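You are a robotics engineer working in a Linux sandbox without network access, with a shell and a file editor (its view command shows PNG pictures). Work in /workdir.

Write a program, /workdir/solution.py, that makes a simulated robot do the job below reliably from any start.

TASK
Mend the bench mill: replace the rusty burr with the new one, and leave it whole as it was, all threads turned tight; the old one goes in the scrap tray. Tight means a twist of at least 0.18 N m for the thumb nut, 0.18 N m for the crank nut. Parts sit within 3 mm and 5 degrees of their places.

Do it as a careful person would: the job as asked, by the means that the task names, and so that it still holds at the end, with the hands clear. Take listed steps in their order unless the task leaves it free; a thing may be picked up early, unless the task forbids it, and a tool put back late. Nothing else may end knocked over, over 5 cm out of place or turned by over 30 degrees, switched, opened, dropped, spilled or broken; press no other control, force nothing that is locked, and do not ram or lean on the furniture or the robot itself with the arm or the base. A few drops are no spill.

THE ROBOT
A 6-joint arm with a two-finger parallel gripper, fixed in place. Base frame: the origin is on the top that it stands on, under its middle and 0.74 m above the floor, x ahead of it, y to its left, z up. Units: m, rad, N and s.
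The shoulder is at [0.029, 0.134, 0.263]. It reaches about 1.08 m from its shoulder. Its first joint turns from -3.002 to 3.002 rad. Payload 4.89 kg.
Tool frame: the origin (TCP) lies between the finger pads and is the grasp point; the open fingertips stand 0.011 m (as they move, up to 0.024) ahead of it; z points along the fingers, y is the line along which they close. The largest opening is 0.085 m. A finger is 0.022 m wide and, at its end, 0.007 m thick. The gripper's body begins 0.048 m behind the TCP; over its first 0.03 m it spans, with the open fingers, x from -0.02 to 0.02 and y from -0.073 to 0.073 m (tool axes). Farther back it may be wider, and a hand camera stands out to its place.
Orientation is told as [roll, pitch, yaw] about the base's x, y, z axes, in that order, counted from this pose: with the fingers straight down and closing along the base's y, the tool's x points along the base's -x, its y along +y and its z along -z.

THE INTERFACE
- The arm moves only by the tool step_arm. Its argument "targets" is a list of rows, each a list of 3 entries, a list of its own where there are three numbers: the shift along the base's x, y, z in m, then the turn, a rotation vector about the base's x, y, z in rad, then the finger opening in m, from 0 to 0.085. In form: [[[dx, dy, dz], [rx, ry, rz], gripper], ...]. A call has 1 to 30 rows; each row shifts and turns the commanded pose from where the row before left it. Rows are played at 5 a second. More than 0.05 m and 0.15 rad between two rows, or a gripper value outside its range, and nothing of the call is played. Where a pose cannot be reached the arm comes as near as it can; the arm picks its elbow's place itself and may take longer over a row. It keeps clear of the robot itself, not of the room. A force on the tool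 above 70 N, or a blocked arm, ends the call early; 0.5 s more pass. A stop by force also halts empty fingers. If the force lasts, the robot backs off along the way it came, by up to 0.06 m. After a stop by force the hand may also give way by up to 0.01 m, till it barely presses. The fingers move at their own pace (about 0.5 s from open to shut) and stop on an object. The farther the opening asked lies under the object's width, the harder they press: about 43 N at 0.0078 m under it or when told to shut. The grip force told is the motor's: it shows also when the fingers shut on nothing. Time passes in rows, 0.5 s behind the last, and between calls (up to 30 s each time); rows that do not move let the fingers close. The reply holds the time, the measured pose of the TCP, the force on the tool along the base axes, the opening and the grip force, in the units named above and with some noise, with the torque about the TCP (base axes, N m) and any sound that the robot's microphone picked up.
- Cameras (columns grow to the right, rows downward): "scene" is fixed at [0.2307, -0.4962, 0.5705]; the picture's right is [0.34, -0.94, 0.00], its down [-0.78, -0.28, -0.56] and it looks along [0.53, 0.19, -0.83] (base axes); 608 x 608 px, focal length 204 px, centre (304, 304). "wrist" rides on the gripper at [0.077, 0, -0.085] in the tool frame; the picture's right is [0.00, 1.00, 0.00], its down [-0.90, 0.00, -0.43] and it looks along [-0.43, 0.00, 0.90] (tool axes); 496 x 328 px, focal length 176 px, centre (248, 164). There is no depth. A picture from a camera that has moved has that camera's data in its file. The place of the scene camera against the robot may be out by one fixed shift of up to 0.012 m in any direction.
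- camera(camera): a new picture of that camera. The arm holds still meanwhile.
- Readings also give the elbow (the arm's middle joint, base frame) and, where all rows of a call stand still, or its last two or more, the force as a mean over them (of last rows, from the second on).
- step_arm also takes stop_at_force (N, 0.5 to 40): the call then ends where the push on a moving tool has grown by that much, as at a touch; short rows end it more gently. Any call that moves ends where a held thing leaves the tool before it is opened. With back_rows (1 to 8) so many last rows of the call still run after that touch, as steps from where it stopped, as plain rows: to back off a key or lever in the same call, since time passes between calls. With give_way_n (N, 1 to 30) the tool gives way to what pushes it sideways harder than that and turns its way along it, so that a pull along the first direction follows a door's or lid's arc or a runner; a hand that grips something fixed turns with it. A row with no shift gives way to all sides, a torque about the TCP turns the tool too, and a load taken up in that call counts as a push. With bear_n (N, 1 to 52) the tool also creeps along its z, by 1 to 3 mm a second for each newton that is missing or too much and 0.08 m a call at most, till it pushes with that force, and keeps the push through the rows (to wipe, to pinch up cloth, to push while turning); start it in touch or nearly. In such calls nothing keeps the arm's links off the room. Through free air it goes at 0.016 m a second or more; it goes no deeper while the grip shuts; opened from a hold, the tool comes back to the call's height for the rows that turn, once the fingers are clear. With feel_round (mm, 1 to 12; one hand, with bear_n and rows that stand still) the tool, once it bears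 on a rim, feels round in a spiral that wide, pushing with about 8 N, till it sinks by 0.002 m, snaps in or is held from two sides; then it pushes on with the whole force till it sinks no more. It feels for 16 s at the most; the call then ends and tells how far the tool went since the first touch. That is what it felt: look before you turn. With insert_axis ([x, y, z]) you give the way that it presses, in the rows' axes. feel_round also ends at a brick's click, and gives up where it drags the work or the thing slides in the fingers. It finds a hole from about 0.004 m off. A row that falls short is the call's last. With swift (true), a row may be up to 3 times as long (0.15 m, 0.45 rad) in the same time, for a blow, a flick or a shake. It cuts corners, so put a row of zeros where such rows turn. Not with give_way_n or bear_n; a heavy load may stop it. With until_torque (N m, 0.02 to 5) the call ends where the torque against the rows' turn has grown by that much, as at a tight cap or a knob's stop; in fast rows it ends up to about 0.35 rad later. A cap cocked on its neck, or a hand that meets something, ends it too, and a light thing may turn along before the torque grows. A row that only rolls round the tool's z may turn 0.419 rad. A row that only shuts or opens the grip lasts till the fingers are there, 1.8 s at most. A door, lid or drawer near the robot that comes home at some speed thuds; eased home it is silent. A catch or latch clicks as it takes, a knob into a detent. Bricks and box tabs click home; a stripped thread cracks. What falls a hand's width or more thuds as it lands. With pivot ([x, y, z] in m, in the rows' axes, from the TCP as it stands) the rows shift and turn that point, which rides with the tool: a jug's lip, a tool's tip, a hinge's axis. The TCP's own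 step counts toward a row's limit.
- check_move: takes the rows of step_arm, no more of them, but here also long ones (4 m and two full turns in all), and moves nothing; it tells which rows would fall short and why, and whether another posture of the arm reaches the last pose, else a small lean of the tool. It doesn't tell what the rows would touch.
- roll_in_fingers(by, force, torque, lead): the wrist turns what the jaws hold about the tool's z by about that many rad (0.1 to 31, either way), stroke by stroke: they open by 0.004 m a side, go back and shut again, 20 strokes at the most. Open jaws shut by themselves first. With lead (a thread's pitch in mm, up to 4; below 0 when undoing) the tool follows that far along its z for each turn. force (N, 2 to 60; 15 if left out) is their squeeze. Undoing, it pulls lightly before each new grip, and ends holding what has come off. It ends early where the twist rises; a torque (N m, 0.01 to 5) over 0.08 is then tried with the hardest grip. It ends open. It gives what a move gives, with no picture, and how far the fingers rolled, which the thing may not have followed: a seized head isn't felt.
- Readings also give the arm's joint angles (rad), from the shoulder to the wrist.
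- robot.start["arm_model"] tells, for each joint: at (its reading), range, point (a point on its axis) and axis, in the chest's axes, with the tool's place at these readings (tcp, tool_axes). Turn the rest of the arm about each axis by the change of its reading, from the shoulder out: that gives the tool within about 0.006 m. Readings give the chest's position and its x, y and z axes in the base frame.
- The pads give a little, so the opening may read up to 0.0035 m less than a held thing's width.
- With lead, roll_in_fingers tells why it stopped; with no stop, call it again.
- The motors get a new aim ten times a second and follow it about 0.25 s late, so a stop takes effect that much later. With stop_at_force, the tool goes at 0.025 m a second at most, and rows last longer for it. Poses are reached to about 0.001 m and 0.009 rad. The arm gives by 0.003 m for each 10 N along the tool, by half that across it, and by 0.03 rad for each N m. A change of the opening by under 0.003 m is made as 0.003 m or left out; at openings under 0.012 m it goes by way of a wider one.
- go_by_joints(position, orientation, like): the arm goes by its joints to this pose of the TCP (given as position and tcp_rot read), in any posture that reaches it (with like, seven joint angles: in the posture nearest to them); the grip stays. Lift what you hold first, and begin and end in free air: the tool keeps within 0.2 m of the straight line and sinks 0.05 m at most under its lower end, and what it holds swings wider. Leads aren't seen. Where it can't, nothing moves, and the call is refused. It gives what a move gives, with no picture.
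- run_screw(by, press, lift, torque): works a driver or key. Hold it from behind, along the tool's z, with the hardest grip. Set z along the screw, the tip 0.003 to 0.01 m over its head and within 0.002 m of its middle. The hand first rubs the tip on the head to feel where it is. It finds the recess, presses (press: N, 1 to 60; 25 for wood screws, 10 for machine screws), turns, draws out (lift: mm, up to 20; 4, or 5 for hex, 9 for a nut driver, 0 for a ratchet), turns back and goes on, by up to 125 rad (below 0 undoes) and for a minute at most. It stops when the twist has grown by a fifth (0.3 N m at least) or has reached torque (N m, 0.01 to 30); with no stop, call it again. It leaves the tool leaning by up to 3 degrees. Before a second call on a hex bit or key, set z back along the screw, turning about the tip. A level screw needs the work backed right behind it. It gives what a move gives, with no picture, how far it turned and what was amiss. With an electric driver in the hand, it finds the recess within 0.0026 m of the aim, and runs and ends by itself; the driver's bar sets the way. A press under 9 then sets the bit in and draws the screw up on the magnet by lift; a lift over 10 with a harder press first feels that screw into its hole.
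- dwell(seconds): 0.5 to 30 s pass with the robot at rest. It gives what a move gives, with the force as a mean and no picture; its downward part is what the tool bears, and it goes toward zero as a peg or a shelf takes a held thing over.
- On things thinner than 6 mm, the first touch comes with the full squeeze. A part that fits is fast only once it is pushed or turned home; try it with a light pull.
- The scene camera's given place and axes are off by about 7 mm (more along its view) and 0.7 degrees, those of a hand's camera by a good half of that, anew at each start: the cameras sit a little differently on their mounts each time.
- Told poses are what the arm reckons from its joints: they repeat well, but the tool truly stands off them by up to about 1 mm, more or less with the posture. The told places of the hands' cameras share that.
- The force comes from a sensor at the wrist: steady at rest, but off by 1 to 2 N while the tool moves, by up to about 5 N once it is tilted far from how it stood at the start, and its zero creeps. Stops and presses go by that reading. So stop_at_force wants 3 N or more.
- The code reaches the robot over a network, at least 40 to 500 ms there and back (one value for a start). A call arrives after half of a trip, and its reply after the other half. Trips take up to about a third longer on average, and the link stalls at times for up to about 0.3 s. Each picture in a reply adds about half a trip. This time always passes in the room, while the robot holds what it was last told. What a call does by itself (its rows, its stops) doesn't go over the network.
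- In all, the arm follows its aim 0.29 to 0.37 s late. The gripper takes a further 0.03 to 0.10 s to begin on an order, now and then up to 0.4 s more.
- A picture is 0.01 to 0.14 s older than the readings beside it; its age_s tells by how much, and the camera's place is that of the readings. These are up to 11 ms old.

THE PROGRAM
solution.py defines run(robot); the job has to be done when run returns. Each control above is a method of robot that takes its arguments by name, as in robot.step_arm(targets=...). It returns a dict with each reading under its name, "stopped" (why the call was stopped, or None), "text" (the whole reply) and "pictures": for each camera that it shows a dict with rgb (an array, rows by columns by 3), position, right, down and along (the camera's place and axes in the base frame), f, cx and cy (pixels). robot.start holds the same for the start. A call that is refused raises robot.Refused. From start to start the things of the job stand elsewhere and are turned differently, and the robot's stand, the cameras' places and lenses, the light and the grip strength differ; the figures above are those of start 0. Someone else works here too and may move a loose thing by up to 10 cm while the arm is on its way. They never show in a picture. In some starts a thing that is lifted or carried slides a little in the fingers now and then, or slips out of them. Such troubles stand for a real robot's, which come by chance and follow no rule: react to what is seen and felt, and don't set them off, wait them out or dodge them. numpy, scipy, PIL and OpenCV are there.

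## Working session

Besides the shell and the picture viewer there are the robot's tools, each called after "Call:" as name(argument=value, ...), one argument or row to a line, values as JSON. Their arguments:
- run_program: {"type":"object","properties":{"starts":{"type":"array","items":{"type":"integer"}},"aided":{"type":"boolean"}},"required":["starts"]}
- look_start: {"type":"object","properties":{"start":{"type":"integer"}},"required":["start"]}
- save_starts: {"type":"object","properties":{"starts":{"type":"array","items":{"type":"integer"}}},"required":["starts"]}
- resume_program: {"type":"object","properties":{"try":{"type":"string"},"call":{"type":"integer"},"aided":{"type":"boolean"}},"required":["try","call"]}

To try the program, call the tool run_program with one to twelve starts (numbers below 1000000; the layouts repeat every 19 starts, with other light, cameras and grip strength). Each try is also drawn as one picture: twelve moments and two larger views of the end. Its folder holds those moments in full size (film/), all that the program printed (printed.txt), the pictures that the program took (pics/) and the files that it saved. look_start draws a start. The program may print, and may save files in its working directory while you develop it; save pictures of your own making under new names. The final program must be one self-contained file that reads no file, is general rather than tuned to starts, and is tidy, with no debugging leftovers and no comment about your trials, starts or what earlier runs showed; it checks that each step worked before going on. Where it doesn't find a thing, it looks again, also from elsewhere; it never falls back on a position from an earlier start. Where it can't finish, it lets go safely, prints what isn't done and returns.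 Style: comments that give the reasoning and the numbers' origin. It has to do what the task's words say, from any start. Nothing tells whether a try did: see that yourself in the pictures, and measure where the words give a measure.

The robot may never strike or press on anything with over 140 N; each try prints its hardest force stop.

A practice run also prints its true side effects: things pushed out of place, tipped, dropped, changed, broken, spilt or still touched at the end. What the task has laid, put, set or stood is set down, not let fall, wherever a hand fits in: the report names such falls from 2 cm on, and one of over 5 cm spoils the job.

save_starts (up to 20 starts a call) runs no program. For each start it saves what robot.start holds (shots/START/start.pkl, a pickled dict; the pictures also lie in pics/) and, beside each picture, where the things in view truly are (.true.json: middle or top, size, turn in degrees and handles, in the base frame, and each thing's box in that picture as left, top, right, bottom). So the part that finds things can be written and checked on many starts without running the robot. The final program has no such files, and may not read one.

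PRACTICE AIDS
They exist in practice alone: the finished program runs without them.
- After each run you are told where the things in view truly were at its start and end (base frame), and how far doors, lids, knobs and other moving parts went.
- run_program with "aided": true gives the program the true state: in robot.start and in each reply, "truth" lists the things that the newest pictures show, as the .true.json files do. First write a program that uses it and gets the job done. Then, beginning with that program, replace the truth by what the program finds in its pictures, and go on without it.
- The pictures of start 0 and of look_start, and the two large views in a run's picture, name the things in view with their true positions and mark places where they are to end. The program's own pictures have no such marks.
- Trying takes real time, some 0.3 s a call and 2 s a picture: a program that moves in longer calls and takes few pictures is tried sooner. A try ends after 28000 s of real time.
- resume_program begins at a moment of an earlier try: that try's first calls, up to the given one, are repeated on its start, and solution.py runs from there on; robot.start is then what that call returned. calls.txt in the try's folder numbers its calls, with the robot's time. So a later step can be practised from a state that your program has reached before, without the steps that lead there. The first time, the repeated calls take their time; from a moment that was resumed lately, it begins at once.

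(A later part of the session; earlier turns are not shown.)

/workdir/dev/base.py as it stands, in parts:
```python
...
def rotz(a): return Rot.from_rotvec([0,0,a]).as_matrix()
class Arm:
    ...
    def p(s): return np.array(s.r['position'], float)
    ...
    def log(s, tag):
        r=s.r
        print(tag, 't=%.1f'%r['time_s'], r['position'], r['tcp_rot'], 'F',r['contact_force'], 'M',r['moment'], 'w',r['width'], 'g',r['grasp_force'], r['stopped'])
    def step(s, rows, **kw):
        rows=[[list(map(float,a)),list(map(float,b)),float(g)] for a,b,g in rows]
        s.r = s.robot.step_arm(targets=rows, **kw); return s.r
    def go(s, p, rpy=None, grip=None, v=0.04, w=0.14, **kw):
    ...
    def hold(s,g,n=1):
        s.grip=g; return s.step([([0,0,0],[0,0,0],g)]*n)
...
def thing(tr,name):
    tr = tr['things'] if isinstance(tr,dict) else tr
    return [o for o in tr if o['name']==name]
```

Call:
run_program(
  starts=[0],
  aided=true,
)

```text
start 0: the program crashed; ended at 37 s after 7 calls; force stops 0; side effects: none; picture: runs/003_start0/film.png
truly, at the start (base frame, m): bench mill middle [0.435, -0.452, 0.089], turned -5.0 degrees; grinding cone middle [0.435, -0.452, 0.086], turned -5.0 degrees; burr middle [0.264, -0.538, 0.011], turned 171.0 degrees; copper hopper middle [0.435, -0.452, 0.123], turned -5.0 degrees; mill crank middle [0.438, -0.41, 0.173], turned 85.0 degrees; thumb nut middle [0.363, -0.446, 0.112], turned -5.0 degrees; thumb nut middle [0.507, -0.458, 0.112], turned -5.0 degrees; crank nut middle [0.435, -0.452, 0.174], turned -5.0 degrees; rusty burr middle [0.435, -0.452, 0.087], turned -5.0 degrees; burr scrap top [0.652, -0.38, 0.004], turned 0.0 degrees
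truly, at the end (base frame, m): bench mill middle [0.435, -0.452, 0.089], turned -5.0 degrees; grinding cone middle [0.435, -0.452, 0.086], turned -5.0 degrees; burr middle [0.264, -0.538, 0.011], turned 171.0 degrees; copper hopper middle [0.435, -0.452, 0.123], turned -5.0 degrees; mill crank middle [0.438, -0.41, 0.171], turned 86.0 degrees; thumb nut middle [0.363, -0.446, 0.112], turned -5.0 degrees; thumb nut middle [0.507, -0.458, 0.112], turned -5.0 degrees; crank nut middle [0.435, -0.452, 0.175], turned 175.0 degrees; rusty burr middle [0.435, -0.452, 0.087], turned -5.0 degrees; white grounds cup middle [0.537, -0.595, 0.019], turned -14.0 degrees; scrap tray middle [0.652, -0.38, 0.013], turned 0.0 degrees; leaflet middle [0.461, -0.056, 0.133], turned -5.0 degrees
at t=8.8 [0.4345, -0.4519, 0.192] [0.0, 0.0, -0.084] F [-0.1, 0.1, 0.8] M [-0.05, -0.04, -0.01] w 0.0453 g 0.0 None
    crank nut [0.435, -0.452, 0.174] -5.0 0 [0.166, 0.182]
time_s: 36.9 | position: [0.4348, -0.4524, 0.1929] | tcp_rot: [-0.002, -0.003, 0.951] | contact_force: [0.3, 0.1, 0.1] | mean force: [0.56, 0.24, 0.23] | moment: [-0.01, 0.06, -0.02] | width: 0.0387 | grasp_force: 0.0 | 
[('stopped', None), ('time_s', 36.9), ('mean force', [0.56, 0.24, 0.23]), ('width', 0.0387), ('grasp_force', 0.0), ('joint angles', [-1.11, 0.363, 0.0, 1.82, 2.183, 1.567, -2.061]), ('fingers rolled', -3.142), ('strokes', 3)]
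    crank nut [0.435, -0.452, 0.175] 175.0 0 [0.167, 0.183]
    mill crank [0.438, -0.41, 0.171] 86.0 2 [0.15, 0.192]
    bench mill [0.435, -0.452, 0.089] -5.0 0 [0.0, 0.178]
Traceback (most recent call last):
  File "solution.py", line 50, in run
    if a.r['grasp_force']>3: break
       ~~~^^^^^^^^^^^^^^^
KeyError: 'grasp_force'
```

```bash
cd /workdir; cat >> dev/base.py <<'EOF'
def tr(a,*names):
    t=a.robot.camera(camera='wrist')['truth']
    for n in names:
        for o in thing(t,n): print('   ',n,o['centre'],o['yaw'],o['tilt'],o['foot_top_z'])
SKIP=('text','truth','pictures','position','tcp_rot','chest axes','elbow','chest position','moment','contact_force','joint angles','time_s','width','grasp_force','stopped',"joints allow a turn about the tool's z of")
def full(a,tag):
    a.log(tag); print('     ',[(k,v) for k,v in a.r.items() if k not in SKIP])
    extra=[l for l in a.r['text'].split('\n') if l.split(':')[0] not in a.r]
    if extra: print('     TEXT',extra)
EOF
cat > dev/e2.py <<'EOF'
def run(robot):
    a=Arm(robot)
    t=robot.start['truth']
    m=thing(t,'bench mill')[0]; c=np.array(m['centre']); yaw=np.radians(m['yaw'])
    a.go([a.p[0],a.p[1],0.38])
    a.go([c[0],c[1],0.35],[0,0,yaw],grip=0.045); 
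    a.go([c[0],c[1],0.21],[0,0,yaw]); a.go([c[0],c[1],0.192],[0,0,yaw],stop_at_force=6); a.log('at'); tr(a,'crank nut')
    for k in range(8):
        a.r=robot.roll_in_fingers(by=-6.28,force=20,lead=-1.5)
        full(a,'roll'); tr(a,'crank nut','mill crank')
        if a.r['grasp_force']>3: break
    a.grip=0.018
    a.go(a.p+[0,0,0.04]); a.log('up'); tr(a,'crank nut','mill crank')
EOF
cat dev/base.py dev/e2.py > solution.py
```

```text
(no output)
```

Call:
run_program(
  starts=[0],
  aided=true,
)

```text
start 0: the program ran to its end; ended at 254 s after 21 calls; force stops 0; side effects: burr top is still touched; picture: runs/004_start0/film.png
truly, at the start (base frame, m): bench mill middle [0.435, -0.452, 0.089], turned -5.0 degrees; grinding cone middle [0.435, -0.452, 0.086], turned -5.0 degrees; burr middle [0.264, -0.538, 0.011], turned 171.0 degrees; copper hopper middle [0.435, -0.452, 0.123], turned -5.0 degrees; mill crank middle [0.438, -0.41, 0.173], turned 85.0 degrees; thumb nut middle [0.363, -0.446, 0.112], turned -5.0 degrees; thumb nut middle [0.507, -0.458, 0.112], turned -5.0 degrees; crank nut middle [0.435, -0.452, 0.174], turned -5.0 degrees; rusty burr middle [0.435, -0.452, 0.087], turned -5.0 degrees; burr scrap top [0.652, -0.38, 0.004], turned 0.0 degrees
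truly, at the end (base frame, m): bench mill middle [0.435, -0.452, 0.089], turned -5.0 degrees; grinding cone middle [0.435, -0.452, 0.086], turned -5.0 degrees; burr middle [0.264, -0.538, 0.011], turned 171.0 degrees; copper hopper middle [0.435, -0.452, 0.123], turned -5.0 degrees; mill crank middle [0.437, -0.409, 0.168], turned 87.0 degrees; thumb nut middle [0.363, -0.446, 0.112], turned -5.0 degrees; thumb nut middle [0.507, -0.458, 0.112], turned -5.0 degrees; crank nut middle [0.435, -0.452, 0.227], turned -85.0 degrees; rusty burr middle [0.435, -0.452, 0.087], turned -5.0 degrees; burr scrap top [0.652, -0.38, 0.004], turned 0.0 degrees; white grounds cup middle [0.537, -0.595, 0.019], turned -14.0 degrees; scrap tray middle [0.652, -0.38, 0.013], turned 0.0 degrees; leaflet middle [0.461, -0.056, 0.133], turned -5.0 degrees
 [0.8, -0.1, -0.1] M [-0.01, 0.11, -0.03] w 0.0384 g 0.1 None
      [('mean force', [0.69, -0.13, -0.08]), ('fingers rolled', -6.283), ('strokes', 5)]
    crank nut [0.435, -0.452, 0.175] -4.0 0 [0.167, 0.183]
    mill crank [0.438, -0.409, 0.169] 87.0 5 [0.147, 0.192]
roll t=88.6 [0.4349, -0.4524, 0.1954] [0.016, -0.007, -0.107] F [0.2, -0.6, 0.0] M [0.09, 0.04, -0.02] w 0.0384 g 0.1 None
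      [('mean force', [0.27, -0.43, 0.04]), ('fingers rolled', -6.283), ('strokes', 4)]
    crank nut [0.435, -0.452, 0.176] -4.0 0 [0.168, 0.184]
    mill crank [0.438, -0.409, 0.168] 86.0 7 [0.143, 0.193]
roll t=123.9 [0.435, -0.4527, 0.1962] [0.021, 0.003, -0.117] F [-0.1, 0.5, -0.1] M [-0.09, -0.01, -0.03] w 0.0384 g 0.1 None
      [('mean force', [-0.25, 0.41, -0.1]), ('fingers rolled', -6.283), ('strokes', 4)]
    crank nut [0.435, -0.452, 0.178] -4.0 0 [0.17, 0.186]
    mill crank [0.438, -0.409, 0.168] 86.0 7 [0.143, 0.193]
roll t=160.5 [0.4356, -0.4525, 0.1974] [0.017, 0.01, -0.121] F [1.1, 0.4, 0.3] M [-0.07, 0.14, -0.03] w 0.0384 g 0.0 None
      [('mean force', [1.06, 0.38, 0.38]), ('fingers rolled', -6.283), ('strokes', 4)]
    crank nut [0.435, -0.452, 0.179] -5.0 0 [0.171, 0.187]
    mill crank [0.437, -0.409, 0.168] 87.0 7 [0.143, 0.193]
roll t=195.8 [0.4349, -0.4525, 0.1984] [0.012, 0.023, -0.132] F [0.2, 0.5, -0.4] M [-0.08, 0.04, -0.02] w 0.0384 g 0.0 None
      [('mean force', [0.13, 0.52, -0.34]), ('fingers rolled', -6.283), ('strokes', 4)]
    crank nut [0.435, -0.452, 0.18] -6.0 0 [0.172, 0.188]
    mill crank [0.437, -0.409, 0.168] 87.0 7 [0.143, 0.193]
roll t=232.6 [0.4353, -0.4523, 0.2] [0.007, 0.031, -0.134] F [0.3, 1.1, -0.3] M [-0.18, 0.01, -0.03] w 0.0384 g 0.0 None
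      [('mean force', [0.0, 1.08, -0.08]), ('fingers rolled', -6.283), ('strokes', 4)]
    crank nut [0.435, -0.452, 0.181] -5.0 0 [0.173, 0.189]
    mill crank [0.437, -0.409, 0.168] 87.0 7 [0.143, 0.193]
roll t=252.3 [0.4358, -0.4523, 0.2059] [0.035, -0.012, 1.607] F [-0.1, -0.1, -0.6] M [-0.02, -0.01, -0.03] w 0.0261 g 43.1 it has come off its thread and is still held
      [('fingers rolled', -4.887), ('strokes', 3)]
    crank nut [0.435, -0.452, 0.187] -85.0 4 [0.178, 0.196]
    mill crank [0.437, -0.409, 0.168] 87.0 7 [0.143, 0.193]
up t=253.8 [0.4362, -0.4523, 0.2458] [0.035, -0.014, 1.607] F [-0.1, 0.3, -0.4] M [-0.07, -0.04, -0.04] w 0.0261 g 43.2 None
    crank nut [0.435, -0.452, 0.227] -85.0 4 [0.218, 0.236]
    mill crank [0.437, -0.409, 0.168] 87.0 7 [0.143, 0.193]
```

```bash
cd /workdir; cat > dev/e3.py <<'EOF'
def run(robot):
    a=Arm(robot)
    t=robot.start['truth']
    m=thing(t,'bench mill')[0]; c=np.array(m['centre']); yaw=np.radians(m['yaw'])
    a.go([a.p[0],a.p[1],0.38])
    P=[0.2,-0.42,0.06]
    a.go([P[0],P[1],0.3],[0,0,-1.5],grip=0.026); 
    for k in range(4):
        a.go(P,[0,0,-1.5]); a.log('conv')
    for k in range(2):
        a.hold(0.026,2); a.log('zero')
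    for k in range(6):
        a.step([([0.0003,0,0],[0,0,0],0.026)]); a.log('dx.3')
    for k in range(6):
        a.step([([-0.0003,0,0],[0,0,0],0.026)]); a.log('-dx.3')
    for k in range(4):
        a.step([([0,0,0],[0.003,0,0],0.026)]); a.log('rx.003')
    for g in [0.026,0.05,0.076,0.085]:
        a.go([P[0],P[1],0.035],[0,0,-1.5],grip=g)
        a.go([P[0],P[1],0.0],[0,0,-1.5],stop_at_force=4,v=0.002); full(a,'touch %g'%g)
        a.hold(g,3); a.log('zero')
        a.step([([0,0,-0.002],[0,0,0],g)]); a.log('press')
        a.hold(g,3); a.log('zero')
    a.go([P[0],P[1],0.05],[0,0,-1.5],grip=0.01)
    # push on the mill's deck
    u=rotz(yaw)@[1,0,0]
    q=c*[1,1,0]-u*0.135+[0,0,0.085]
    a.go(q+[0,0,0.05],[0,0,yaw]); a.go(q,[0,0,yaw]); 
    a.go(q+u*0.05,stop_at_force=25,v=0.002); full(a,'push'); tr(a,'bench mill')
    a.go(q)
EOF
cat dev/base.py dev/e3.py > solution.py
```

```text
(no output)
```

Call:
run_program(
  starts=[0],
  aided=true,
)

```text
start 0: the program ran to its end; ended at 77 s after 50 calls; force stops 0; side effects: none; picture: runs/005_start0/film.png
truly, at the start (base frame, m): bench mill middle [0.435, -0.452, 0.089], turned -5.0 degrees; grinding cone middle [0.435, -0.452, 0.086], turned -5.0 degrees; burr middle [0.264, -0.538, 0.011], turned 171.0 degrees; copper hopper middle [0.435, -0.452, 0.123], turned -5.0 degrees; mill crank middle [0.438, -0.41, 0.173], turned 85.0 degrees; thumb nut middle [0.363, -0.446, 0.112], turned -5.0 degrees; thumb nut middle [0.507, -0.458, 0.112], turned -5.0 degrees; crank nut middle [0.435, -0.452, 0.174], turned -5.0 degrees; rusty burr middle [0.435, -0.452, 0.087], turned -5.0 degrees; burr scrap top [0.652, -0.38, 0.004], turned 0.0 degrees
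truly, at the end (base frame, m): bench mill middle [0.436, -0.452, 0.089], turned -5.0 degrees; grinding cone middle [0.436, -0.452, 0.086], turned -5.0 degrees; burr middle [0.264, -0.538, 0.011], turned 171.0 degrees; copper hopper middle [0.436, -0.452, 0.123], turned -5.0 degrees; mill crank middle [0.44, -0.41, 0.173], turned 85.0 degrees; thumb nut middle [0.508, -0.458, 0.112], turned -5.0 degrees; crank nut middle [0.436, -0.452, 0.174], turned -5.0 degrees; rusty burr middle [0.436, -0.452, 0.087], turned -5.0 degrees; burr scrap top [0.652, -0.38, 0.004], turned 0.0 degrees; white grounds cup middle [0.537, -0.595, 0.019], turned -14.0 degrees; scrap tray middle [0.652, -0.38, 0.013], turned 0.0 degrees; leaflet middle [0.484, -0.076, 0.133], turned -3.0 degrees
the commanded pose now lies on the row's line, as far along as the tool got")]
zero t=43.6 [0.1998, -0.4198, 0.0208] [0.0, 0.0, -1.499] F [0.1, 0.1, 0.3] M [-0.03, 0.03, 0.0] w 0.0504 g 0.0 None
press t=44.7 [0.1998, -0.4198, 0.0208] [0.0, 0.0, -1.499] F [-0.1, 1.6, 6.2] M [0.0, 0.0, 0.0] w 0.0504 g 0.8 None
zero t=46.1 [0.1998, -0.4198, 0.0208] [0.0, 0.0, -1.499] F [0.0, 1.8, 6.0] M [-0.03, 0.01, 0.01] w 0.0504 g 0.2 None
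touch 0.076 t=51.0 [0.1999, -0.4203, 0.0142] [0.0, 0.0, -1.499] F [0.3, 0.4, 1.1] M [-0.07, 0.04, -0.01] w 0.0765 g 0.0 stopped in row 12: the force on the tool changed by as much as was asked; the commanded pose now lies on the row's line, as far along as the tool got
      [('stopped in row 12', "the force on the tool changed by as much as was asked; the commanded pose now lies on the row's line, as far along as the tool got")]
zero t=52.5 [0.1999, -0.4203, 0.0142] [0.0, 0.0, -1.499] F [-0.1, 0.6, 0.8] M [-0.09, -0.01, -0.01] w 0.0765 g 0.4 None
press t=53.5 [0.1999, -0.4203, 0.0141] [0.0, 0.0, -1.499] F [-0.2, 1.9, 6.0] M [-0.08, -0.02, -0.01] w 0.0768 g 1.7 None
zero t=55.0 [0.1999, -0.4203, 0.0141] [0.0, 0.0, -1.499] F [0.0, 2.0, 6.1] M [-0.08, 0.02, -0.02] w 0.0768 g 1.2 None
touch 0.085 t=60.0 [0.1999, -0.4202, 0.0107] [0.0, 0.0, -1.499] F [-0.1, -0.5, 1.2] M [0.01, 0.01, -0.01] w 0.0852 g 0.1 stopped in row 13: the force on the tool changed by as much as was asked; the commanded pose now lies on the row's line, as far along as the tool got
      [('stopped in row 13', "the force on the tool changed by as much as was asked; the commanded pose now lies on the row's line, as far along as the tool got")]
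zero t=61.5 [0.1999, -0.4202, 0.0107] [0.0, 0.0, -1.499] F [-0.1, -0.2, 1.0] M [0.01, 0.0, -0.01] w 0.0852 g 0.1 None
press t=62.6 [0.1999, -0.4202, 0.0107] [0.0, 0.0, -1.499] F [-0.3, 1.1, 6.4] M [0.06, 0.0, -0.02] w 0.0852 g 0.5 None
zero t=64.0 [0.1999, -0.4202, 0.0107] [0.0, 0.0, -1.499] F [-0.3, 1.0, 6.7] M [0.08, 0.0, -0.01] w 0.0852 g 0.5 None
push t=75.3 [0.3346, -0.4438, 0.0853] [0.002, -0.009, -0.085] F [-0.3, 0.0, 0.1] M [-0.05, -0.03, -0.02] w 0.0096 g 0.0 stopped in row 23: the force on the tool changed by as much as was asked; the commanded pose now lies on the row's line, as far along as the tool got
      [('stopped in row 23', "the force on the tool changed by as much as was asked; the commanded pose now lies on the row's line, as far along as the tool got")]
    bench mill [0.436, -0.452, 0.089] -5.0 0 [0.0, 0.178]
```

```bash
cd /workdir; cat runs/005*/printed.txt | head -40
```

```text
conv t=8.2 [0.1999, -0.4197, 0.06] [-0.002, -0.002, -1.499] F [0.3, -0.1, 0.3] M [0.0, 0.03, -0.02] w 0.0264 g 0.1 None
conv t=9.3 [0.2001, -0.4196, 0.0598] [0.007, 0.0, -1.497] F [0.5, -0.2, 0.1] M [0.03, 0.06, -0.02] w 0.0264 g 0.1 None
conv t=10.3 [0.2, -0.4196, 0.0598] [0.0, -0.003, -1.508] F [0.5, 0.6, 0.0] M [-0.09, 0.08, -0.02] w 0.0264 g 0.1 None
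conv t=11.4 [0.1997, -0.4207, 0.0606] [-0.004, 0.005, -1.499] F [0.4, 1.0, 0.2] M [-0.14, 0.07, -0.02] w 0.0264 g 0.0 None
zero t=12.6 [0.1998, -0.4207, 0.0606] [-0.004, 0.005, -1.499] F [0.1, 0.9, 0.6] M [-0.13, 0.03, -0.02] w 0.0264 g 0.1 None
zero t=13.9 [0.1998, -0.4207, 0.0606] [-0.004, 0.005, -1.499] F [0.5, 1.1, 0.4] M [-0.18, 0.09, -0.03] w 0.0264 g 0.0 None
dx.3 t=14.9 [0.1998, -0.4207, 0.0605] [-0.004, 0.005, -1.499] F [0.6, 1.0, 0.4] M [-0.14, 0.1, -0.02] w 0.0264 g 0.1 None
dx.3 t=15.9 [0.1998, -0.4207, 0.0606] [-0.004, 0.005, -1.499] F [0.2, 1.2, 0.3] M [-0.19, 0.05, -0.02] w 0.0264 g 0.1 None
dx.3 t=17.1 [0.2008, -0.4205, 0.0607] [-0.004, 0.005, -1.499] F [0.1, 0.3, 0.5] M [-0.04, 0.02, -0.03] w 0.0264 g 0.0 None
dx.3 t=18.1 [0.2008, -0.4205, 0.0607] [-0.004, 0.005, -1.499] F [0.3, 0.2, 0.3] M [-0.02, 0.06, -0.03] w 0.0264 g 0.1 None
dx.3 t=19.2 [0.2008, -0.4205, 0.0607] [-0.004, 0.005, -1.499] F [0.1, 0.2, 0.5] M [-0.02, 0.02, -0.03] w 0.0264 g 0.1 None
dx.3 t=20.2 [0.2018, -0.4206, 0.0604] [-0.003, 0.005, -1.498] F [0.2, 0.8, 0.0] M [-0.12, 0.04, -0.03] w 0.0264 g 0.1 None
-dx.3 t=21.3 [0.2018, -0.4207, 0.0605] [-0.003, 0.005, -1.499] F [-0.1, 0.9, -0.1] M [-0.14, -0.02, -0.02] w 0.0264 g 0.0 None
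-dx.3 t=22.3 [0.2018, -0.4207, 0.0605] [-0.003, 0.005, -1.499] F [-0.2, 0.8, 0.0] M [-0.13, -0.02, -0.02] w 0.0264 g 0.0 None
-dx.3 t=23.4 [0.2007, -0.4213, 0.0604] [-0.003, 0.005, -1.499] F [0.0, 0.5, 0.4] M [-0.08, 0.0, -0.03] w 0.0264 g 0.1 None
-dx.3 t=24.4 [0.2007, -0.4213, 0.0604] [-0.003, 0.005, -1.499] F [0.2, 0.5, 0.2] M [-0.08, 0.04, -0.02] w 0.0264 g 0.1 None
-dx.3 t=25.4 [0.2007, -0.4213, 0.0604] [-0.003, 0.005, -1.499] F [0.1, 0.4, 0.4] M [-0.07, 0.02, -0.02] w 0.0264 g 0.2 None
-dx.3 t=26.5 [0.1998, -0.4207, 0.0605] [-0.003, 0.005, -1.499] F [-0.2, -0.3, 0.2] M [0.03, -0.04, -0.02] w 0.0264 g 0.0 None
rx.003 t=27.6 [0.2, -0.4207, 0.0604] [-0.003, 0.005, -1.499] F [-0.3, -0.2, 0.4] M [0.01, -0.03, -0.03] w 0.0264 g 0.0 None
rx.003 t=28.6 [0.2, -0.4207, 0.0604] [-0.003, 0.005, -1.499] F [-0.1, 0.1, 0.5] M [-0.02, -0.02, -0.02] w 0.0264 g 0.0 None
rx.003 t=29.6 [0.2, -0.4207, 0.0604] [-0.003, 0.005, -1.499] F [0.0, 0.0, 0.4] M [0.0, 0.0, -0.03] w 0.0264 g 0.0 None
rx.003 t=30.7 [0.2, -0.4208, 0.0604] [-0.005, 0.014, -1.499] F [-0.2, -0.2, 0.1] M [0.03, -0.04, -0.02] w 0.0264 g 0.1 None
touch 0.026 t=34.0 [0.2001, -0.42, 0.0237] [0.004, 0.003, -1.499] F [0.2, 0.0, 0.8] M [-0.04, 0.03, -0.01] w 0.0264 g 0.1 stopped in row 8: the force on the tool changed by as much as was asked; the commanded pose now lies on the row's line, as far along as the tool got
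      [('stopped in row 8', "the force on the tool changed by as much as was asked; the commanded pose now lies on the row's line, as far along as the tool got")]
zero t=35.5 [0.2, -0.42, 0.0237] [0.004, 0.003, -1.499] F [0.1, -0.1, 0.4] M [-0.03, 0.02, -0.01] w 0.0264 g 0.1 None
press t=36.5 [0.2001, -0.42, 0.0236] [0.002, 0.002, -1.499] F [0.6, 1.5, 6.2] M [-0.06, 0.1, -0.03] w 0.0264 g 0.1 None
zero t=38.0 [0.2001, -0.42, 0.0236] [0.0, 0.002, -1.499] F [0.4, 1.2, 6.0] M [-0.01, 0.05, -0.01] w 0.0264 g 0.1 None
touch 0.05 t=42.1 [0.1998, -0.4198, 0.0208] [0.0, 0.0, -1.499] F [-0.1, 0.0, 0.6] M [-0.05, -0.01, 0.01] w 0.0504 g 0.1 stopped in row 9: the force on the tool changed by as much as was asked; the commanded pose now lies on the row's line, as far along as the tool got
      [('stopped in row 9', "the force on the tool changed by as much as was asked; the commanded pose now lies on the row's line, as far along as the tool got")]
zero t=43.6 [0.1998, -0.4198, 0.0208] [0.0, 0.0, -1.499] F [0.1, 0.1, 0.3] M [-0.03, 0.03, 0.0] w 0.0504 g 0.0 None
press t=44.7 [0.1998, -0.4198, 0.0208] [0.0, 0.0, -1.499] F [-0.1, 1.6, 6.2] M [0.0, 0.0, 0.0] w 0.0504 g 0.8 None
zero t=46.1 [0.1998, -0.4198, 0.0208] [0.0, 0.0, -1.499] F [0.0, 1.8, 6.0] M [-0.03, 0.01, 0.01] w 0.0504 g 0.2 None
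touch 0.076 t=51.0 [0.1999, -0.4203, 0.0142] [0.0, 0.0, -1.499] F [0.3, 0.4, 1.1] M [-0.07, 0.04, -0.01] w 0.0765 g 0.0 stopped in row 12: the force on the tool changed by as much as was asked; the commanded pose now lies on the row's line, as far along as the tool got
      [('stopped in row 12', "the force on the tool changed by as much as was asked; the commanded pose now lies on the row's line, as far along as the tool got")]
zero t=52.5 [0.1999, -0.4203, 0.0142] [0.0, 0.0, -1.499] F [-0.1, 0.6, 0.8] M [-0.09, -0.01, -0.01] w 0.0765 g 0.4 None
press t=53.5 [0.1999, -0.4203, 0.0141] [0.0, 0.0, -1.499] F [-0.2, 1.9, 6.0] M [-0.08, -0.02, -0.01] w 0.0768 g 1.7 None
zero t=55.0 [0.1999, -0.4203, 0.0141] [0.0, 0.0, -1.499] F [0.0, 2.0, 6.1] M [-0.08, 0.02, -0.02] w 0.0768 g 1.2 None
touch 0.085 t=60.0 [0.1999, -0.4202, 0.0107] [0.0, 0.0, -1.499] F [-0.1, -0.5, 1.2] M [0.01, 0.01, -0.01] w 0.0852 g 0.1 stopped in row 13: the force on the tool changed by as much as was asked; the commanded pose now lies on the row's line, as far along as the tool got
      [('stopped in row 13', "the force on the tool changed by as much as was asked; the commanded pose now lies on the row's line, as far along as the tool got")]
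zero t=61.5 [0.1999, -0.4202, 0.0107] [0.0, 0.0, -1.499] F [-0.1, -0.2, 1.0] M [0.01, 0.0, -0.01] w 0.0852 g 0.1 None
```

View /workdir/runs/005_start0/film.png

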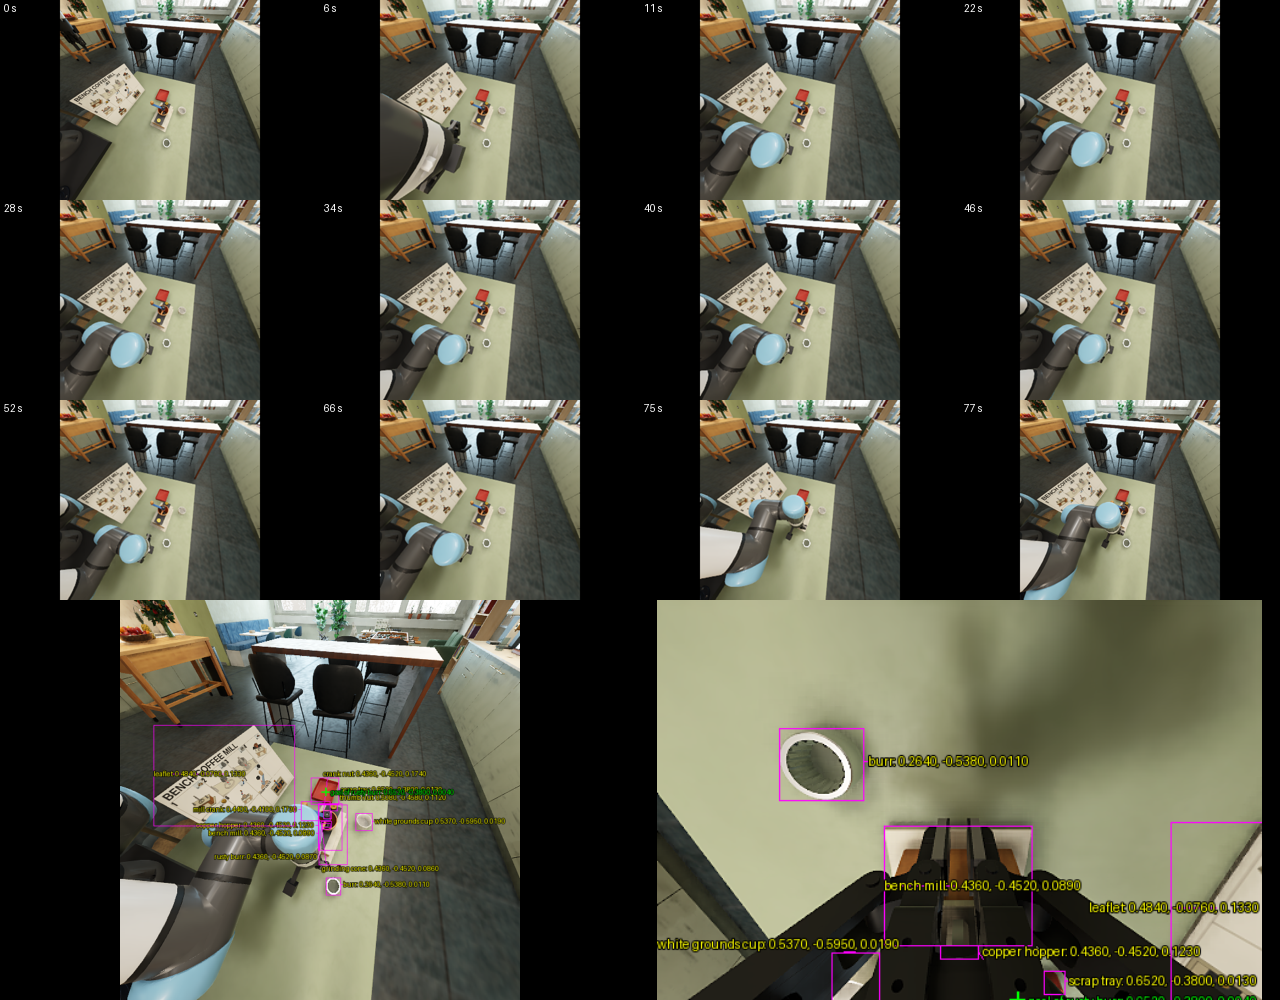

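```bash
cd /workdir; cat > dev/base.py <<'EOF'
import numpy as np, pickle
from scipy.spatial.transform import Rotation as Rot
def rotz(a): return Rot.from_rotvec([0,0,a]).as_matrix()
def E(rpy): return Rot.from_euler('xyz',rpy)
class Arm:
    def __init__(s, robot):
        s.robot = robot; s.r = robot.start; s.grip = min(0.085, robot.start['width']); s.sync()
    def sync(s): s.cp=s.p; s.cR=s.R
    @property
    def p(s): return np.array(s.r['position'], float)
    @property
    def R(s): return Rot.from_euler('xyz', s.r['tcp_rot'])
    def log(s, tag):
        r=s.r
        print(tag, 't=%.1f'%r['time_s'], r['position'], r['tcp_rot'], 'F',r['contact_force'], 'M',r['moment'], 'w',r['width'], 'g',r['grasp_force'], (r['stopped'] or '')[:70])
    def step(s, rows, **kw):
        rows=[[list(map(float,a)),list(map(float,b)),float(g)] for a,b,g in rows]
        s.r = s.robot.step_arm(targets=rows, **kw)
        if s.r['stopped'] or 'bear_n' in kw or 'give_way_n' in kw: s.sync()
        else:
            for a,b,g in rows: s.cp=s.cp+a; s.cR=Rot.from_rotvec(b)*s.cR
        s.grip=rows[-1][2]
        return s.r
    def go(s, p=None, rpy=None, grip=None, v=0.04, w=0.14, **kw):
        if grip is not None: s.grip=grip
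        d=np.zeros(3) if p is None else np.array(p,float)-s.cp
        rv=np.zeros(3) if rpy is None else (E(rpy)*s.cR.inv()).as_rotvec()
        n=int(max(1,np.ceil(np.linalg.norm(d)/v),np.ceil(np.linalg.norm(rv)/w)))
        k=n
        while k>0:
            m=min(k,30); s.step([(d/n,rv/n,s.grip)]*m, **kw); k-=m
            if s.r['stopped']: break
        return s.r
    def hold(s,g,n=1):
        return s.step([([0,0,0],[0,0,0],g)]*n)
    def pic(s, name, cam='wrist'):
        r=s.robot.camera(camera=cam); r['arm']={k:v for k,v in s.r.items() if k!='pictures'}
        pickle.dump(r, open(f'{name}.pkl','wb')); return r
def thing(tr,name):
    tr = tr['things'] if isinstance(tr,dict) else tr
    return [o for o in tr if o['name']==name]
def tr(a,*names,pic=None):
    t=(a.pic(pic) if pic else a.robot.camera(camera='wrist'))['truth']
    for n in names:
        for o in thing(t,n): print('   ',n,o['centre'],o['yaw'],o['tilt'],o['foot_top_z'])
    return t
SKIP=('text','truth','pictures','position','tcp_rot','chest axes','elbow','chest position','moment','contact_force','joint angles','time_s','width','grasp_force','stopped',"joints allow a turn about the tool's z of")
def full(a,tag):
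    a.log(tag); ex=[(k,v) for k,v in a.r.items() if k not in SKIP and not k.startswith('stopped in')]
    if ex: print('     ',ex)
    extra=[l for l in a.r['text'].split('\n') if l.split(':')[0] not in a.r]
    if extra: print('     TEXT',extra)
EOF
cat > dev/e4.py <<'EOF'
def run(robot):
    a=Arm(robot)
    rng=np.random.default_rng(0)
    def err(tag): print(tag,np.round((a.p-a.cp)*1000,1),np.round((a.R*a.cR.inv()).as_rotvec()*1000,0))
    a.go([a.p[0],a.p[1],0.42]); err('up')
    P=np.array([0.4,-0.42,0.3])
    a.go([P[0],P[1],0.42],[0,0,-1.0],grip=0.026); err('far')
    for s in [0.02,0.005,0.002,0.0012]:
        for k in range(5):
            d=rng.normal(size=3); d*=s/np.linalg.norm(d)
            a.go(a.cp+d); err('s=%g'%s)
    for k in range(5):
        a.go(a.cp+[0,0,0.01]); a.go(a.cp-[0,0,0.01],v=0.001); err('slow down')
    for k in range(3):
        a.go(rpy=[0,0,-2.5],w=0.4); err('roll'); a.go(rpy=[0,0,0.5],w=0.4); err('roll')
EOF
cat dev/base.py dev/e4.py > solution.py
```

```text
(no output)
```

Call:
run_program(
  starts=[0],
  aided=true,
)

```text
start 0: the program ran to its end; ended at 61 s after 38 calls; force stops 0; side effects: none; picture: runs/006_start0/film.png
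truly, at the start (base frame, m): bench mill middle [0.435, -0.452, 0.089], turned -5.0 degrees; grinding cone middle [0.435, -0.452, 0.086], turned -5.0 degrees; burr middle [0.264, -0.538, 0.011], turned 171.0 degrees; copper hopper middle [0.435, -0.452, 0.123], turned -5.0 degrees; mill crank middle [0.438, -0.41, 0.173], turned 85.0 degrees; thumb nut middle [0.363, -0.446, 0.112], turned -5.0 degrees; thumb nut middle [0.507, -0.458, 0.112], turned -5.0 degrees; crank nut middle [0.435, -0.452, 0.174], turned -5.0 degrees; rusty burr middle [0.435, -0.452, 0.087], turned -5.0 degrees; burr scrap top [0.652, -0.38, 0.004], turned 0.0 degrees
truly, at the end (base frame, m): bench mill middle [0.435, -0.452, 0.089], turned -5.0 degrees; grinding cone middle [0.435, -0.452, 0.086], turned -5.0 degrees; burr middle [0.264, -0.538, 0.011], turned 171.0 degrees; copper hopper middle [0.435, -0.452, 0.123], turned -5.0 degrees; mill crank middle [0.438, -0.41, 0.173], turned 85.0 degrees; thumb nut middle [0.363, -0.446, 0.112], turned -5.0 degrees; thumb nut middle [0.507, -0.458, 0.112], turned -5.0 degrees; crank nut middle [0.435, -0.452, 0.174], turned -5.0 degrees; rusty burr middle [0.435, -0.452, 0.087], turned -5.0 degrees; burr scrap top [0.652, -0.38, 0.004], turned 0.0 degrees
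up [-0.4 -0.1 -0.7] [0. 0. 0.]
far [-0.6 -1.4 -0.3] [3. 2. 0.]
s=0.02 [-0.6 -0.3 -0.2] [4. 1. 2.]
s=0.02 [-0.2 -1.3 -0.3] [ 4.  1. -0.]
s=0.02 [-1.  -0.8  0. ] [3. 2. 0.]
s=0.02 [-0.4 -1.  -0.5] [2. 0. 2.]
s=0.02 [ 0.1 -1.1 -0. ] [4. 1. 2.]
s=0.005 [-0.2 -0.8 -0.3] [4. 1. 2.]
s=0.005 [-0.2 -1.7  0.4] [ 2.  0. -0.]
s=0.005 [-0.9 -1.2  0. ] [ 4.  1. -0.]
s=0.005 [-0.9 -1.1  0.1] [4. 1. 2.]
s=0.005 [-0.4 -0.6 -0.4] [ 4.  1. -0.]
s=0.002 [-0.6 -0.9 -0.1] [4. 1. 2.]
s=0.002 [-0.4 -0.9 -0.1] [ 4.  1. -0.]
s=0.002 [-0.2 -0.8 -0.8] [4. 1. 2.]
s=0.002 [-0.9 -0.9 -0.7] [4. 1. 2.]
s=0.002 [-0.8 -1.3 -0.1] [ 2.  0. -0.]
s=0.0012 [-0.9 -1.2 -0. ] [ 4.  1. -0.]
s=0.0012 [-0.2 -1.4 -0.2] [4. 1. 2.]
s=0.0012 [-0.  -1.4 -0.8] [ 4.  1. -0.]
s=0.0012 [-0.3 -1.2 -0.4] [ 4.  1. -0.]
s=0.0012 [-0.6 -0.9 -0.3] [4. 1. 2.]
slow down [-0.5 -1.1  0.1] [4. 1. 2.]
slow down [-0.5 -1.1 -0.1] [4. 1. 2.]
slow down [-0.6 -1.1  0.2] [ 4.  1. -0.]
slow down [-0.4 -1.6  0.5] [ 4.  1. -0.]
slow down [-0.3 -1.4  0.4] [4. 1. 2.]
roll [-0.3 -1.4  0.1] [ 2. -2.  5.]
roll [-0.3 -1.5  0.1] [2. 3. 4.]
roll [-0.4 -1.3 -0.1] [ 1. -2.  1.]
roll [-0.4 -1.4 -0. ] [ 4.  0. -1.]
roll [-0.5 -1.3  0.2] [0. 0. 1.]
roll [-0.3 -1.4  0.2] [ 4. -1. -1.]
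```

```bash
cd /workdir; cat > dev/e5.py <<'EOF'
def run(robot):
    a=Arm(robot)
    t=robot.start['truth']
    m=thing(t,'bench mill')[0]; c=np.array(m['centre']); yaw=np.radians(m['yaw'])
    a.go([a.p[0],a.p[1],0.38])
    a.go([c[0],c[1],0.35],[0,0,yaw-1.57],grip=0.04); a.sync()
    a.go([c[0],c[1],0.21]); a.go([c[0],c[1],0.192]); a.log('at')
    a.hold(0.016); a.log('grip')
    def turn(d,n):
        out=[]
        for k in range(n):
            a.step([([0,0,0],[0,0,d],a.grip)]); out.append('%.3f:%.2f'%(a.r['tcp_rot'][2],a.r['moment'][2]))
        print(' '.join(out)); a.log('end'); tr(a,'crank nut','mill crank')
    turn(0.02,20)
    turn(0.1,4)
    turn(-0.1,4)
    turn(-0.02,20)
    turn(-0.03,20)
    turn(-0.05,20)
    a.hold(0.04); a.log('open')
EOF
cat dev/base.py dev/e5.py > solution.py
```

```text
(no output)
```

Call:
run_program(
  starts=[0],
  aided=true,
)

```text
start 0: the program ran to its end; ended at 107 s after 100 calls; force stops 0; side effects: none; picture: runs/007_start0/film.png
truly, at the start (base frame, m): bench mill middle [0.435, -0.452, 0.089], turned -5.0 degrees; grinding cone middle [0.435, -0.452, 0.086], turned -5.0 degrees; burr middle [0.264, -0.538, 0.011], turned 171.0 degrees; copper hopper middle [0.435, -0.452, 0.123], turned -5.0 degrees; mill crank middle [0.438, -0.41, 0.173], turned 85.0 degrees; thumb nut middle [0.363, -0.446, 0.112], turned -5.0 degrees; thumb nut middle [0.507, -0.458, 0.112], turned -5.0 degrees; crank nut middle [0.435, -0.452, 0.174], turned -5.0 degrees; rusty burr middle [0.435, -0.452, 0.087], turned -5.0 degrees; burr scrap top [0.652, -0.38, 0.004], turned 0.0 degrees
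truly, at the end (base frame, m): bench mill middle [0.435, -0.452, 0.089], turned -5.0 degrees; grinding cone middle [0.435, -0.452, 0.086], turned -5.0 degrees; burr middle [0.264, -0.538, 0.011], turned 171.0 degrees; copper hopper middle [0.435, -0.452, 0.123], turned -5.0 degrees; mill crank middle [0.442, -0.411, 0.172], turned 80.0 degrees; thumb nut middle [0.363, -0.446, 0.112], turned -5.0 degrees; thumb nut middle [0.507, -0.458, 0.112], turned -5.0 degrees; crank nut middle [0.435, -0.452, 0.174], turned -31.0 degrees; rusty burr middle [0.435, -0.452, 0.087], turned -5.0 degrees; white grounds cup middle [0.537, -0.595, 0.019], turned -14.0 degrees; scrap tray middle [0.652, -0.38, 0.013], turned 0.0 degrees; leaflet middle [0.461, -0.056, 0.133], turned -5.0 degrees
.478:-0.09 -1.463:-0.08 -1.437:-0.06 -1.420:-0.07 -1.398:-0.06 -1.381:-0.04 -1.358:-0.04 -1.341:-0.04 -1.317:-0.02 -1.300:-0.01 -1.278:-0.02 -1.260:-0.02
end t=30.5 [0.4348, -0.4517, 0.1927] [-0.004, 0.003, -1.26] F [0.4, 0.4, 0.9] M [-0.08, 0.08, -0.02] w 0.0261 g 36.1 
    crank nut [0.435, -0.452, 0.174] 18.0 0 [0.166, 0.182]
    mill crank [0.438, -0.41, 0.172] 86.0 0 [0.154, 0.191]
-1.161:-0.03 -1.061:-0.03 -0.962:-0.06 -0.864:-0.04
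end t=35.0 [0.4346, -0.4517, 0.1928] [-0.003, 0.003, -0.864] F [-3.1, -0.5, 0.1] M [-0.07, 0.04, -0.04] w 0.0261 g 35.7 
    crank nut [0.435, -0.452, 0.174] 41.0 0 [0.166, 0.182]
    mill crank [0.438, -0.41, 0.172] 86.0 0 [0.153, 0.191]
-0.951:0.01 -1.054:0.02 -1.156:0.02 -1.255:0.00
end t=39.3 [0.4348, -0.4517, 0.1927] [-0.003, 0.005, -1.255] F [0.5, 0.2, -0.1] M [-0.04, 0.01, 0.0] w 0.0261 g 36.2 
    crank nut [0.435, -0.452, 0.174] 18.0 0 [0.166, 0.182]
    mill crank [0.438, -0.41, 0.172] 86.0 0 [0.154, 0.191]
-1.272:-0.02 -1.297:-0.02 -1.314:0.00 -1.337:0.00 -1.354:0.01 -1.377:0.03 -1.393:0.03 -1.415:0.03 -1.431:0.04 -1.456:0.05 -1.471:0.06 -1.497:0.08 -1.511:0.08 -1.534:0.12 -1.550:0.10 -1.571:0.15 -1.595:0.14 -1.609:0.16 -1.630:0.17 -1.651:0.23
end t=60.5 [0.435, -0.4515, 0.1925] [0.0, -0.002, -1.651] F [0.3, -0.7, -0.2] M [0.05, 0.18, 0.23] w 0.0261 g 35.6 
    crank nut [0.435, -0.452, 0.174] -4.0 0 [0.166, 0.182]
    mill crank [0.439, -0.41, 0.172] 84.0 0 [0.154, 0.191]
-1.681:0.27 -1.709:0.28 -1.737:0.32 -1.764:0.28 -1.796:0.28 -1.827:0.23 -1.857:0.21 -1.889:0.20 -1.922:0.11 -1.951:0.16 -1.986:0.12 -2.014:0.10 -2.042:0.08 -2.079:0.04 -2.103:0.12 -2.131:0.25 -2.157:0.36 -2.183:0.35 -2.218:0.39 -2.243:0.41
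end t=82.2 [0.4354, -0.4521, 0.1919] [0.0, 0.0, -2.243] F [-1.0, 0.3, 0.9] M [-0.14, -0.01, 0.41] w 0.024 g 36.7 
    crank nut [0.435, -0.452, 0.174] -15.0 0 [0.166, 0.182]
    mill crank [0.441, -0.41, 0.172] 82.0 0 [0.154, 0.191]
-2.295:0.53 -2.344:0.56 -2.389:0.54 -2.436:0.60 -2.487:0.68 -2.536:0.63 -2.587:0.56 -2.637:0.62 -2.693:0.34 -2.740:0.54 -2.789:0.47 -2.841:0.45 -2.896:0.37 -2.943:0.35 -3.000:0.30 -3.047:0.25 -3.098:0.14 3.134:0.09 3.079:-0.01 3.032:0.16
end t=104.5 [0.4351, -0.4522, 0.1921] [0.0, 0.002, 3.032] F [0.6, -1.0, -0.2] M [0.05, 0.05, 0.16] w 0.024 g 37.0 
    crank nut [0.435, -0.452, 0.174] -31.0 0 [0.166, 0.182]
    mill crank [0.442, -0.411, 0.172] 80.0 0 [0.154, 0.191]
open t=106.9 [0.4351, -0.4522, 0.1921] [0.0, 0.0, 3.03] F [0.0, -0.2, -0.5] M [0.0, 0.01, -0.01] w 0.0399 g 0.0
```

```bash
cd /workdir; cat > dev/ops.py <<'EOF'
PITCH=0.00125
def yaw_of(a): 
    j=a.r['joint angles']; return j[0]-j[6]
def roll_rows(a,ang,dz,g,w=0.4):
    n=int(np.ceil(abs(ang)/w)); return [([0,0,dz/n if False else 0],[0,0,ang/n],g) if dz==0 else ([0,0,dz/n],[0,0,ang/n],g) for _ in range(n)]
Z=[0,0,0]
def unscrew(a,stroke,w=0.14):
    # starts open, at the stroke's clockwise end
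    tot=0
    for k in range(60):
        dz=PITCH*stroke/2/np.pi
        a.step([(Z,Z,0.016)]+roll_rows(a,stroke,dz,0.016,w=0.149)); tot+=stroke
        f0=a.r['contact_force']; z0=a.p[2]; m=a.r['moment'][2]
        a.step([([0,0,0.002],Z,0.016)])
        f1=a.r['contact_force']
        print('stroke',k,'turns %.2f'%(tot/6.283),'z %.4f'%z0,'dz %.1f'%((a.p[2]-z0)*1e3),f0,f1,m,a.r['width'],a.r['stopped'])
        if a.p[2]-z0>0.0013 and f1[2]>-2.5: return True
        a.step([([0,0,-0.002],Z,0.016),(Z,Z,0.034)]+roll_rows(a,-stroke,0,0.034))
def setdown(a,xy,z,open_to,zsafe=0.25):
    a.go([a.cp[0],a.cp[1],zsafe]); a.go([xy[0],xy[1],zsafe]); a.go([xy[0],xy[1],z+0.008]); 
    a.go([xy[0],xy[1],z-0.01],stop_at_force=3,v=0.002); a.log('down'); a.hold(open_to)
EOF
cat > dev/e6.py <<'EOF'
def run(robot):
    a=Arm(robot)
    t=robot.start['truth']
    m=thing(t,'bench mill')[0]; c=np.array(m['centre']); yaw=np.radians(m['yaw'])
    a.go([a.p[0],a.p[1],0.38])
    a.go([c[0],c[1],0.35],[0,0,yaw-np.pi*0.75],grip=0.04); a.sync()
    a.go([c[0],c[1],0.21]); a.go([c[0],c[1],0.192]); a.log('at')
    unscrew(a,np.pi)
    a.go(a.cp+[0,0,0.02]); tr(a,'crank nut','mill crank',pic='nut_held')
    a.go(rpy=[0,0,-1.5])
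    setdown(a,[0.2,-0.45],0.026,0.04); tr(a,'crank nut',pic='nut_table')
    a.go(a.cp+[0,0,0.23]); 
    a.go([c[0],c[1],0.25],[0,0,yaw],grip=0.085); a.go(np.array([c[0],c[1],0.19])+rotz(yaw)@[0.04,0,0]); a.pic('c1')
    a.go([c[0],c[1],0.25],[0,0,yaw-np.pi/2],grip=0.04);  a.go([c[0],c[1],0.179]); a.pic('c2')
    a.hold(0.014); a.log('hub'); tr(a,'mill crank',pic='c3')
    for k in range(6):
        a.go(a.cp+[0,0,0.005],v=0.002); a.log('lift')
    tr(a,'mill crank',pic='c4')
    a.go(a.cp+[0,0,0.02]+rotz(yaw)@[0,-0.05,0]); a.pic('c5')
    setdown(a,[0.12,-0.47],0.026,0.04); tr(a,'mill crank',pic='crank_table')
    a.go(a.cp+[0,0,0.05],grip=0.085); a.go(rpy=[0,0,yaw]); a.go(a.cp+[0.06,0,-0.04]); a.pic('c6')
    a.go(a.cp+[0,0,0.22]);
EOF
cat dev/base.py dev/ops.py dev/e6.py > solution.py
```

```text
(no output)
```

Call:
run_program(
  starts=[0],
  aided=true,
)

```text
start 0: the program ran to its end; ended at 207 s after 86 calls; force stops 0; side effects: none; picture: runs/008_start0/film.png
truly, at the start (base frame, m): bench mill middle [0.435, -0.452, 0.089], turned -5.0 degrees; grinding cone middle [0.435, -0.452, 0.086], turned -5.0 degrees; burr middle [0.264, -0.538, 0.011], turned 171.0 degrees; copper hopper middle [0.435, -0.452, 0.123], turned -5.0 degrees; mill crank middle [0.438, -0.41, 0.173], turned 85.0 degrees; thumb nut middle [0.363, -0.446, 0.112], turned -5.0 degrees; thumb nut middle [0.507, -0.458, 0.112], turned -5.0 degrees; crank nut middle [0.435, -0.452, 0.174], turned -5.0 degrees; rusty burr middle [0.435, -0.452, 0.087], turned -5.0 degrees; burr scrap top [0.652, -0.38, 0.004], turned 0.0 degrees
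truly, at the end (base frame, m): bench mill middle [0.435, -0.452, 0.089], turned -5.0 degrees; grinding cone middle [0.435, -0.452, 0.086], turned -5.0 degrees; burr middle [0.264, -0.538, 0.011], turned 171.0 degrees; copper hopper middle [0.435, -0.452, 0.123], turned -5.0 degrees; mill crank middle [0.123, -0.429, 0.019], turned 87.0 degrees; thumb nut middle [0.363, -0.446, 0.112], turned -5.0 degrees; thumb nut middle [0.507, -0.458, 0.112], turned -5.0 degrees; crank nut middle [0.197, -0.453, 0.008], turned 63.0 degrees; rusty burr middle [0.435, -0.452, 0.087], turned -5.0 degrees; burr scrap top [0.652, -0.38, 0.004], turned 0.0 degrees; white grounds cup middle [0.537, -0.595, 0.019], turned -14.0 degrees
2.3] -0.05 0.0255 None
stroke 5 turns 3.00 z 0.1933 dz 0.0 [-1.9, -3.2, 2.5] [-1.5, -4.7, -2.5] -0.03 0.0255 None
stroke 6 turns 3.50 z 0.1934 dz 0.0 [-2.0, -4.1, 1.9] [-1.3, -5.1, -2.9] -0.04 0.0255 None
stroke 7 turns 4.00 z 0.1935 dz 0.0 [-1.1, -4.4, 0.7] [-0.3, -5.2, -3.2] -0.05 0.0255 None
stroke 8 turns 4.50 z 0.1934 dz 0.0 [-1.7, -3.2, 1.8] [-1.3, -4.5, -2.7] -0.05 0.0255 None
stroke 9 turns 5.00 z 0.1934 dz 0.0 [-2.5, -4.0, 1.5] [-1.9, -4.8, -3.1] -0.05 0.0255 None
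stroke 10 turns 5.50 z 0.1934 dz 0.0 [-2.1, -3.9, 2.5] [-1.8, -4.9, -2.0] -0.05 0.0255 None
stroke 11 turns 6.00 z 0.1933 dz 0.0 [-1.5, -4.0, 0.4] [-1.4, -4.7, -1.7] -0.06 0.0255 None
stroke 12 turns 6.50 z 0.1931 dz 1.3 [-2.4, -1.4, 0.6] [-2.0, -3.6, 0.0] -0.03 0.0255 None
stroke 13 turns 7.00 z 0.1931 dz 1.1 [-1.7, -3.8, -0.1] [-2.0, -4.5, -0.7] -0.04 0.0255 None
stroke 14 turns 7.50 z 0.1924 dz 2.1 [-1.6, -2.6, 0.5] [-1.4, -4.0, -0.4] 0.0 0.0252 None
    crank nut [0.435, -0.451, 0.204] -174.0 0 [0.196, 0.212]
    mill crank [0.438, -0.409, 0.168] 87.0 7 [0.143, 0.193]
down t=164.5 [0.1996, -0.4499, 0.0239] [0.002, 0.0, -1.508] F [0.0, 0.5, 0.7] M [-0.13, -0.01, 0.0] w 0.0252 g 42.0 stopped in row 3: the force on the tool changed by as much as was aske
    crank nut [0.197, -0.453, 0.008] 63.0 0 [0.0, 0.016]
hub t=179.4 [0.4351, -0.4513, 0.1785] [0.0, -0.003, -1.66] F [0.0, -0.3, 0.1] M [0.01, 0.03, -0.01] w 0.0219 g 41.9 
    mill crank [0.438, -0.409, 0.168] 87.0 7 [0.143, 0.193]
lift t=181.1 [0.4351, -0.4514, 0.1825] [0.0, -0.003, -1.66] F [-0.1, -0.4, -2.1] M [0.07, 0.0, -0.03] w 0.0219 g 41.7 
lift t=182.6 [0.4353, -0.4515, 0.1873] [0.0, -0.003, -1.66] F [0.4, 0.2, -3.0] M [-0.08, 0.04, -0.04] w 0.0219 g 42.2 
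lift t=184.0 [0.435, -0.4514, 0.1935] [0.0, -0.005, -1.66] F [-0.4, 0.8, -1.2] M [-0.11, -0.02, -0.03] w 0.0219 g 42.0 
lift t=185.4 [0.4351, -0.4512, 0.1982] [0.0, -0.005, -1.66] F [-0.1, -0.4, -1.1] M [-0.02, -0.01, -0.03] w 0.0219 g 41.9 
lift t=186.9 [0.4356, -0.4511, 0.2036] [0.0, -0.005, -1.66] F [0.3, -0.1, 0.0] M [-0.06, 0.03, -0.03] w 0.0219 g 41.7 
lift t=188.4 [0.4357, -0.4513, 0.2092] [0.0, -0.005, -1.66] F [0.2, 0.5, -0.1] M [-0.13, 0.03, -0.03] w 0.0219 g 42.1 
    mill crank [0.438, -0.409, 0.199] 87.0 7 [0.174, 0.224]
down t=197.8 [0.1206, -0.4697, 0.024] [0.0, -0.003, -1.66] F [0.2, -0.1, 1.0] M [0.0, 0.05, -0.05] w 0.0219 g 41.8 stopped in row 8: the force on the tool changed by as much as was aske
    mill crank [0.123, -0.429, 0.019] 87.0 0 [0.0, 0.037]
```

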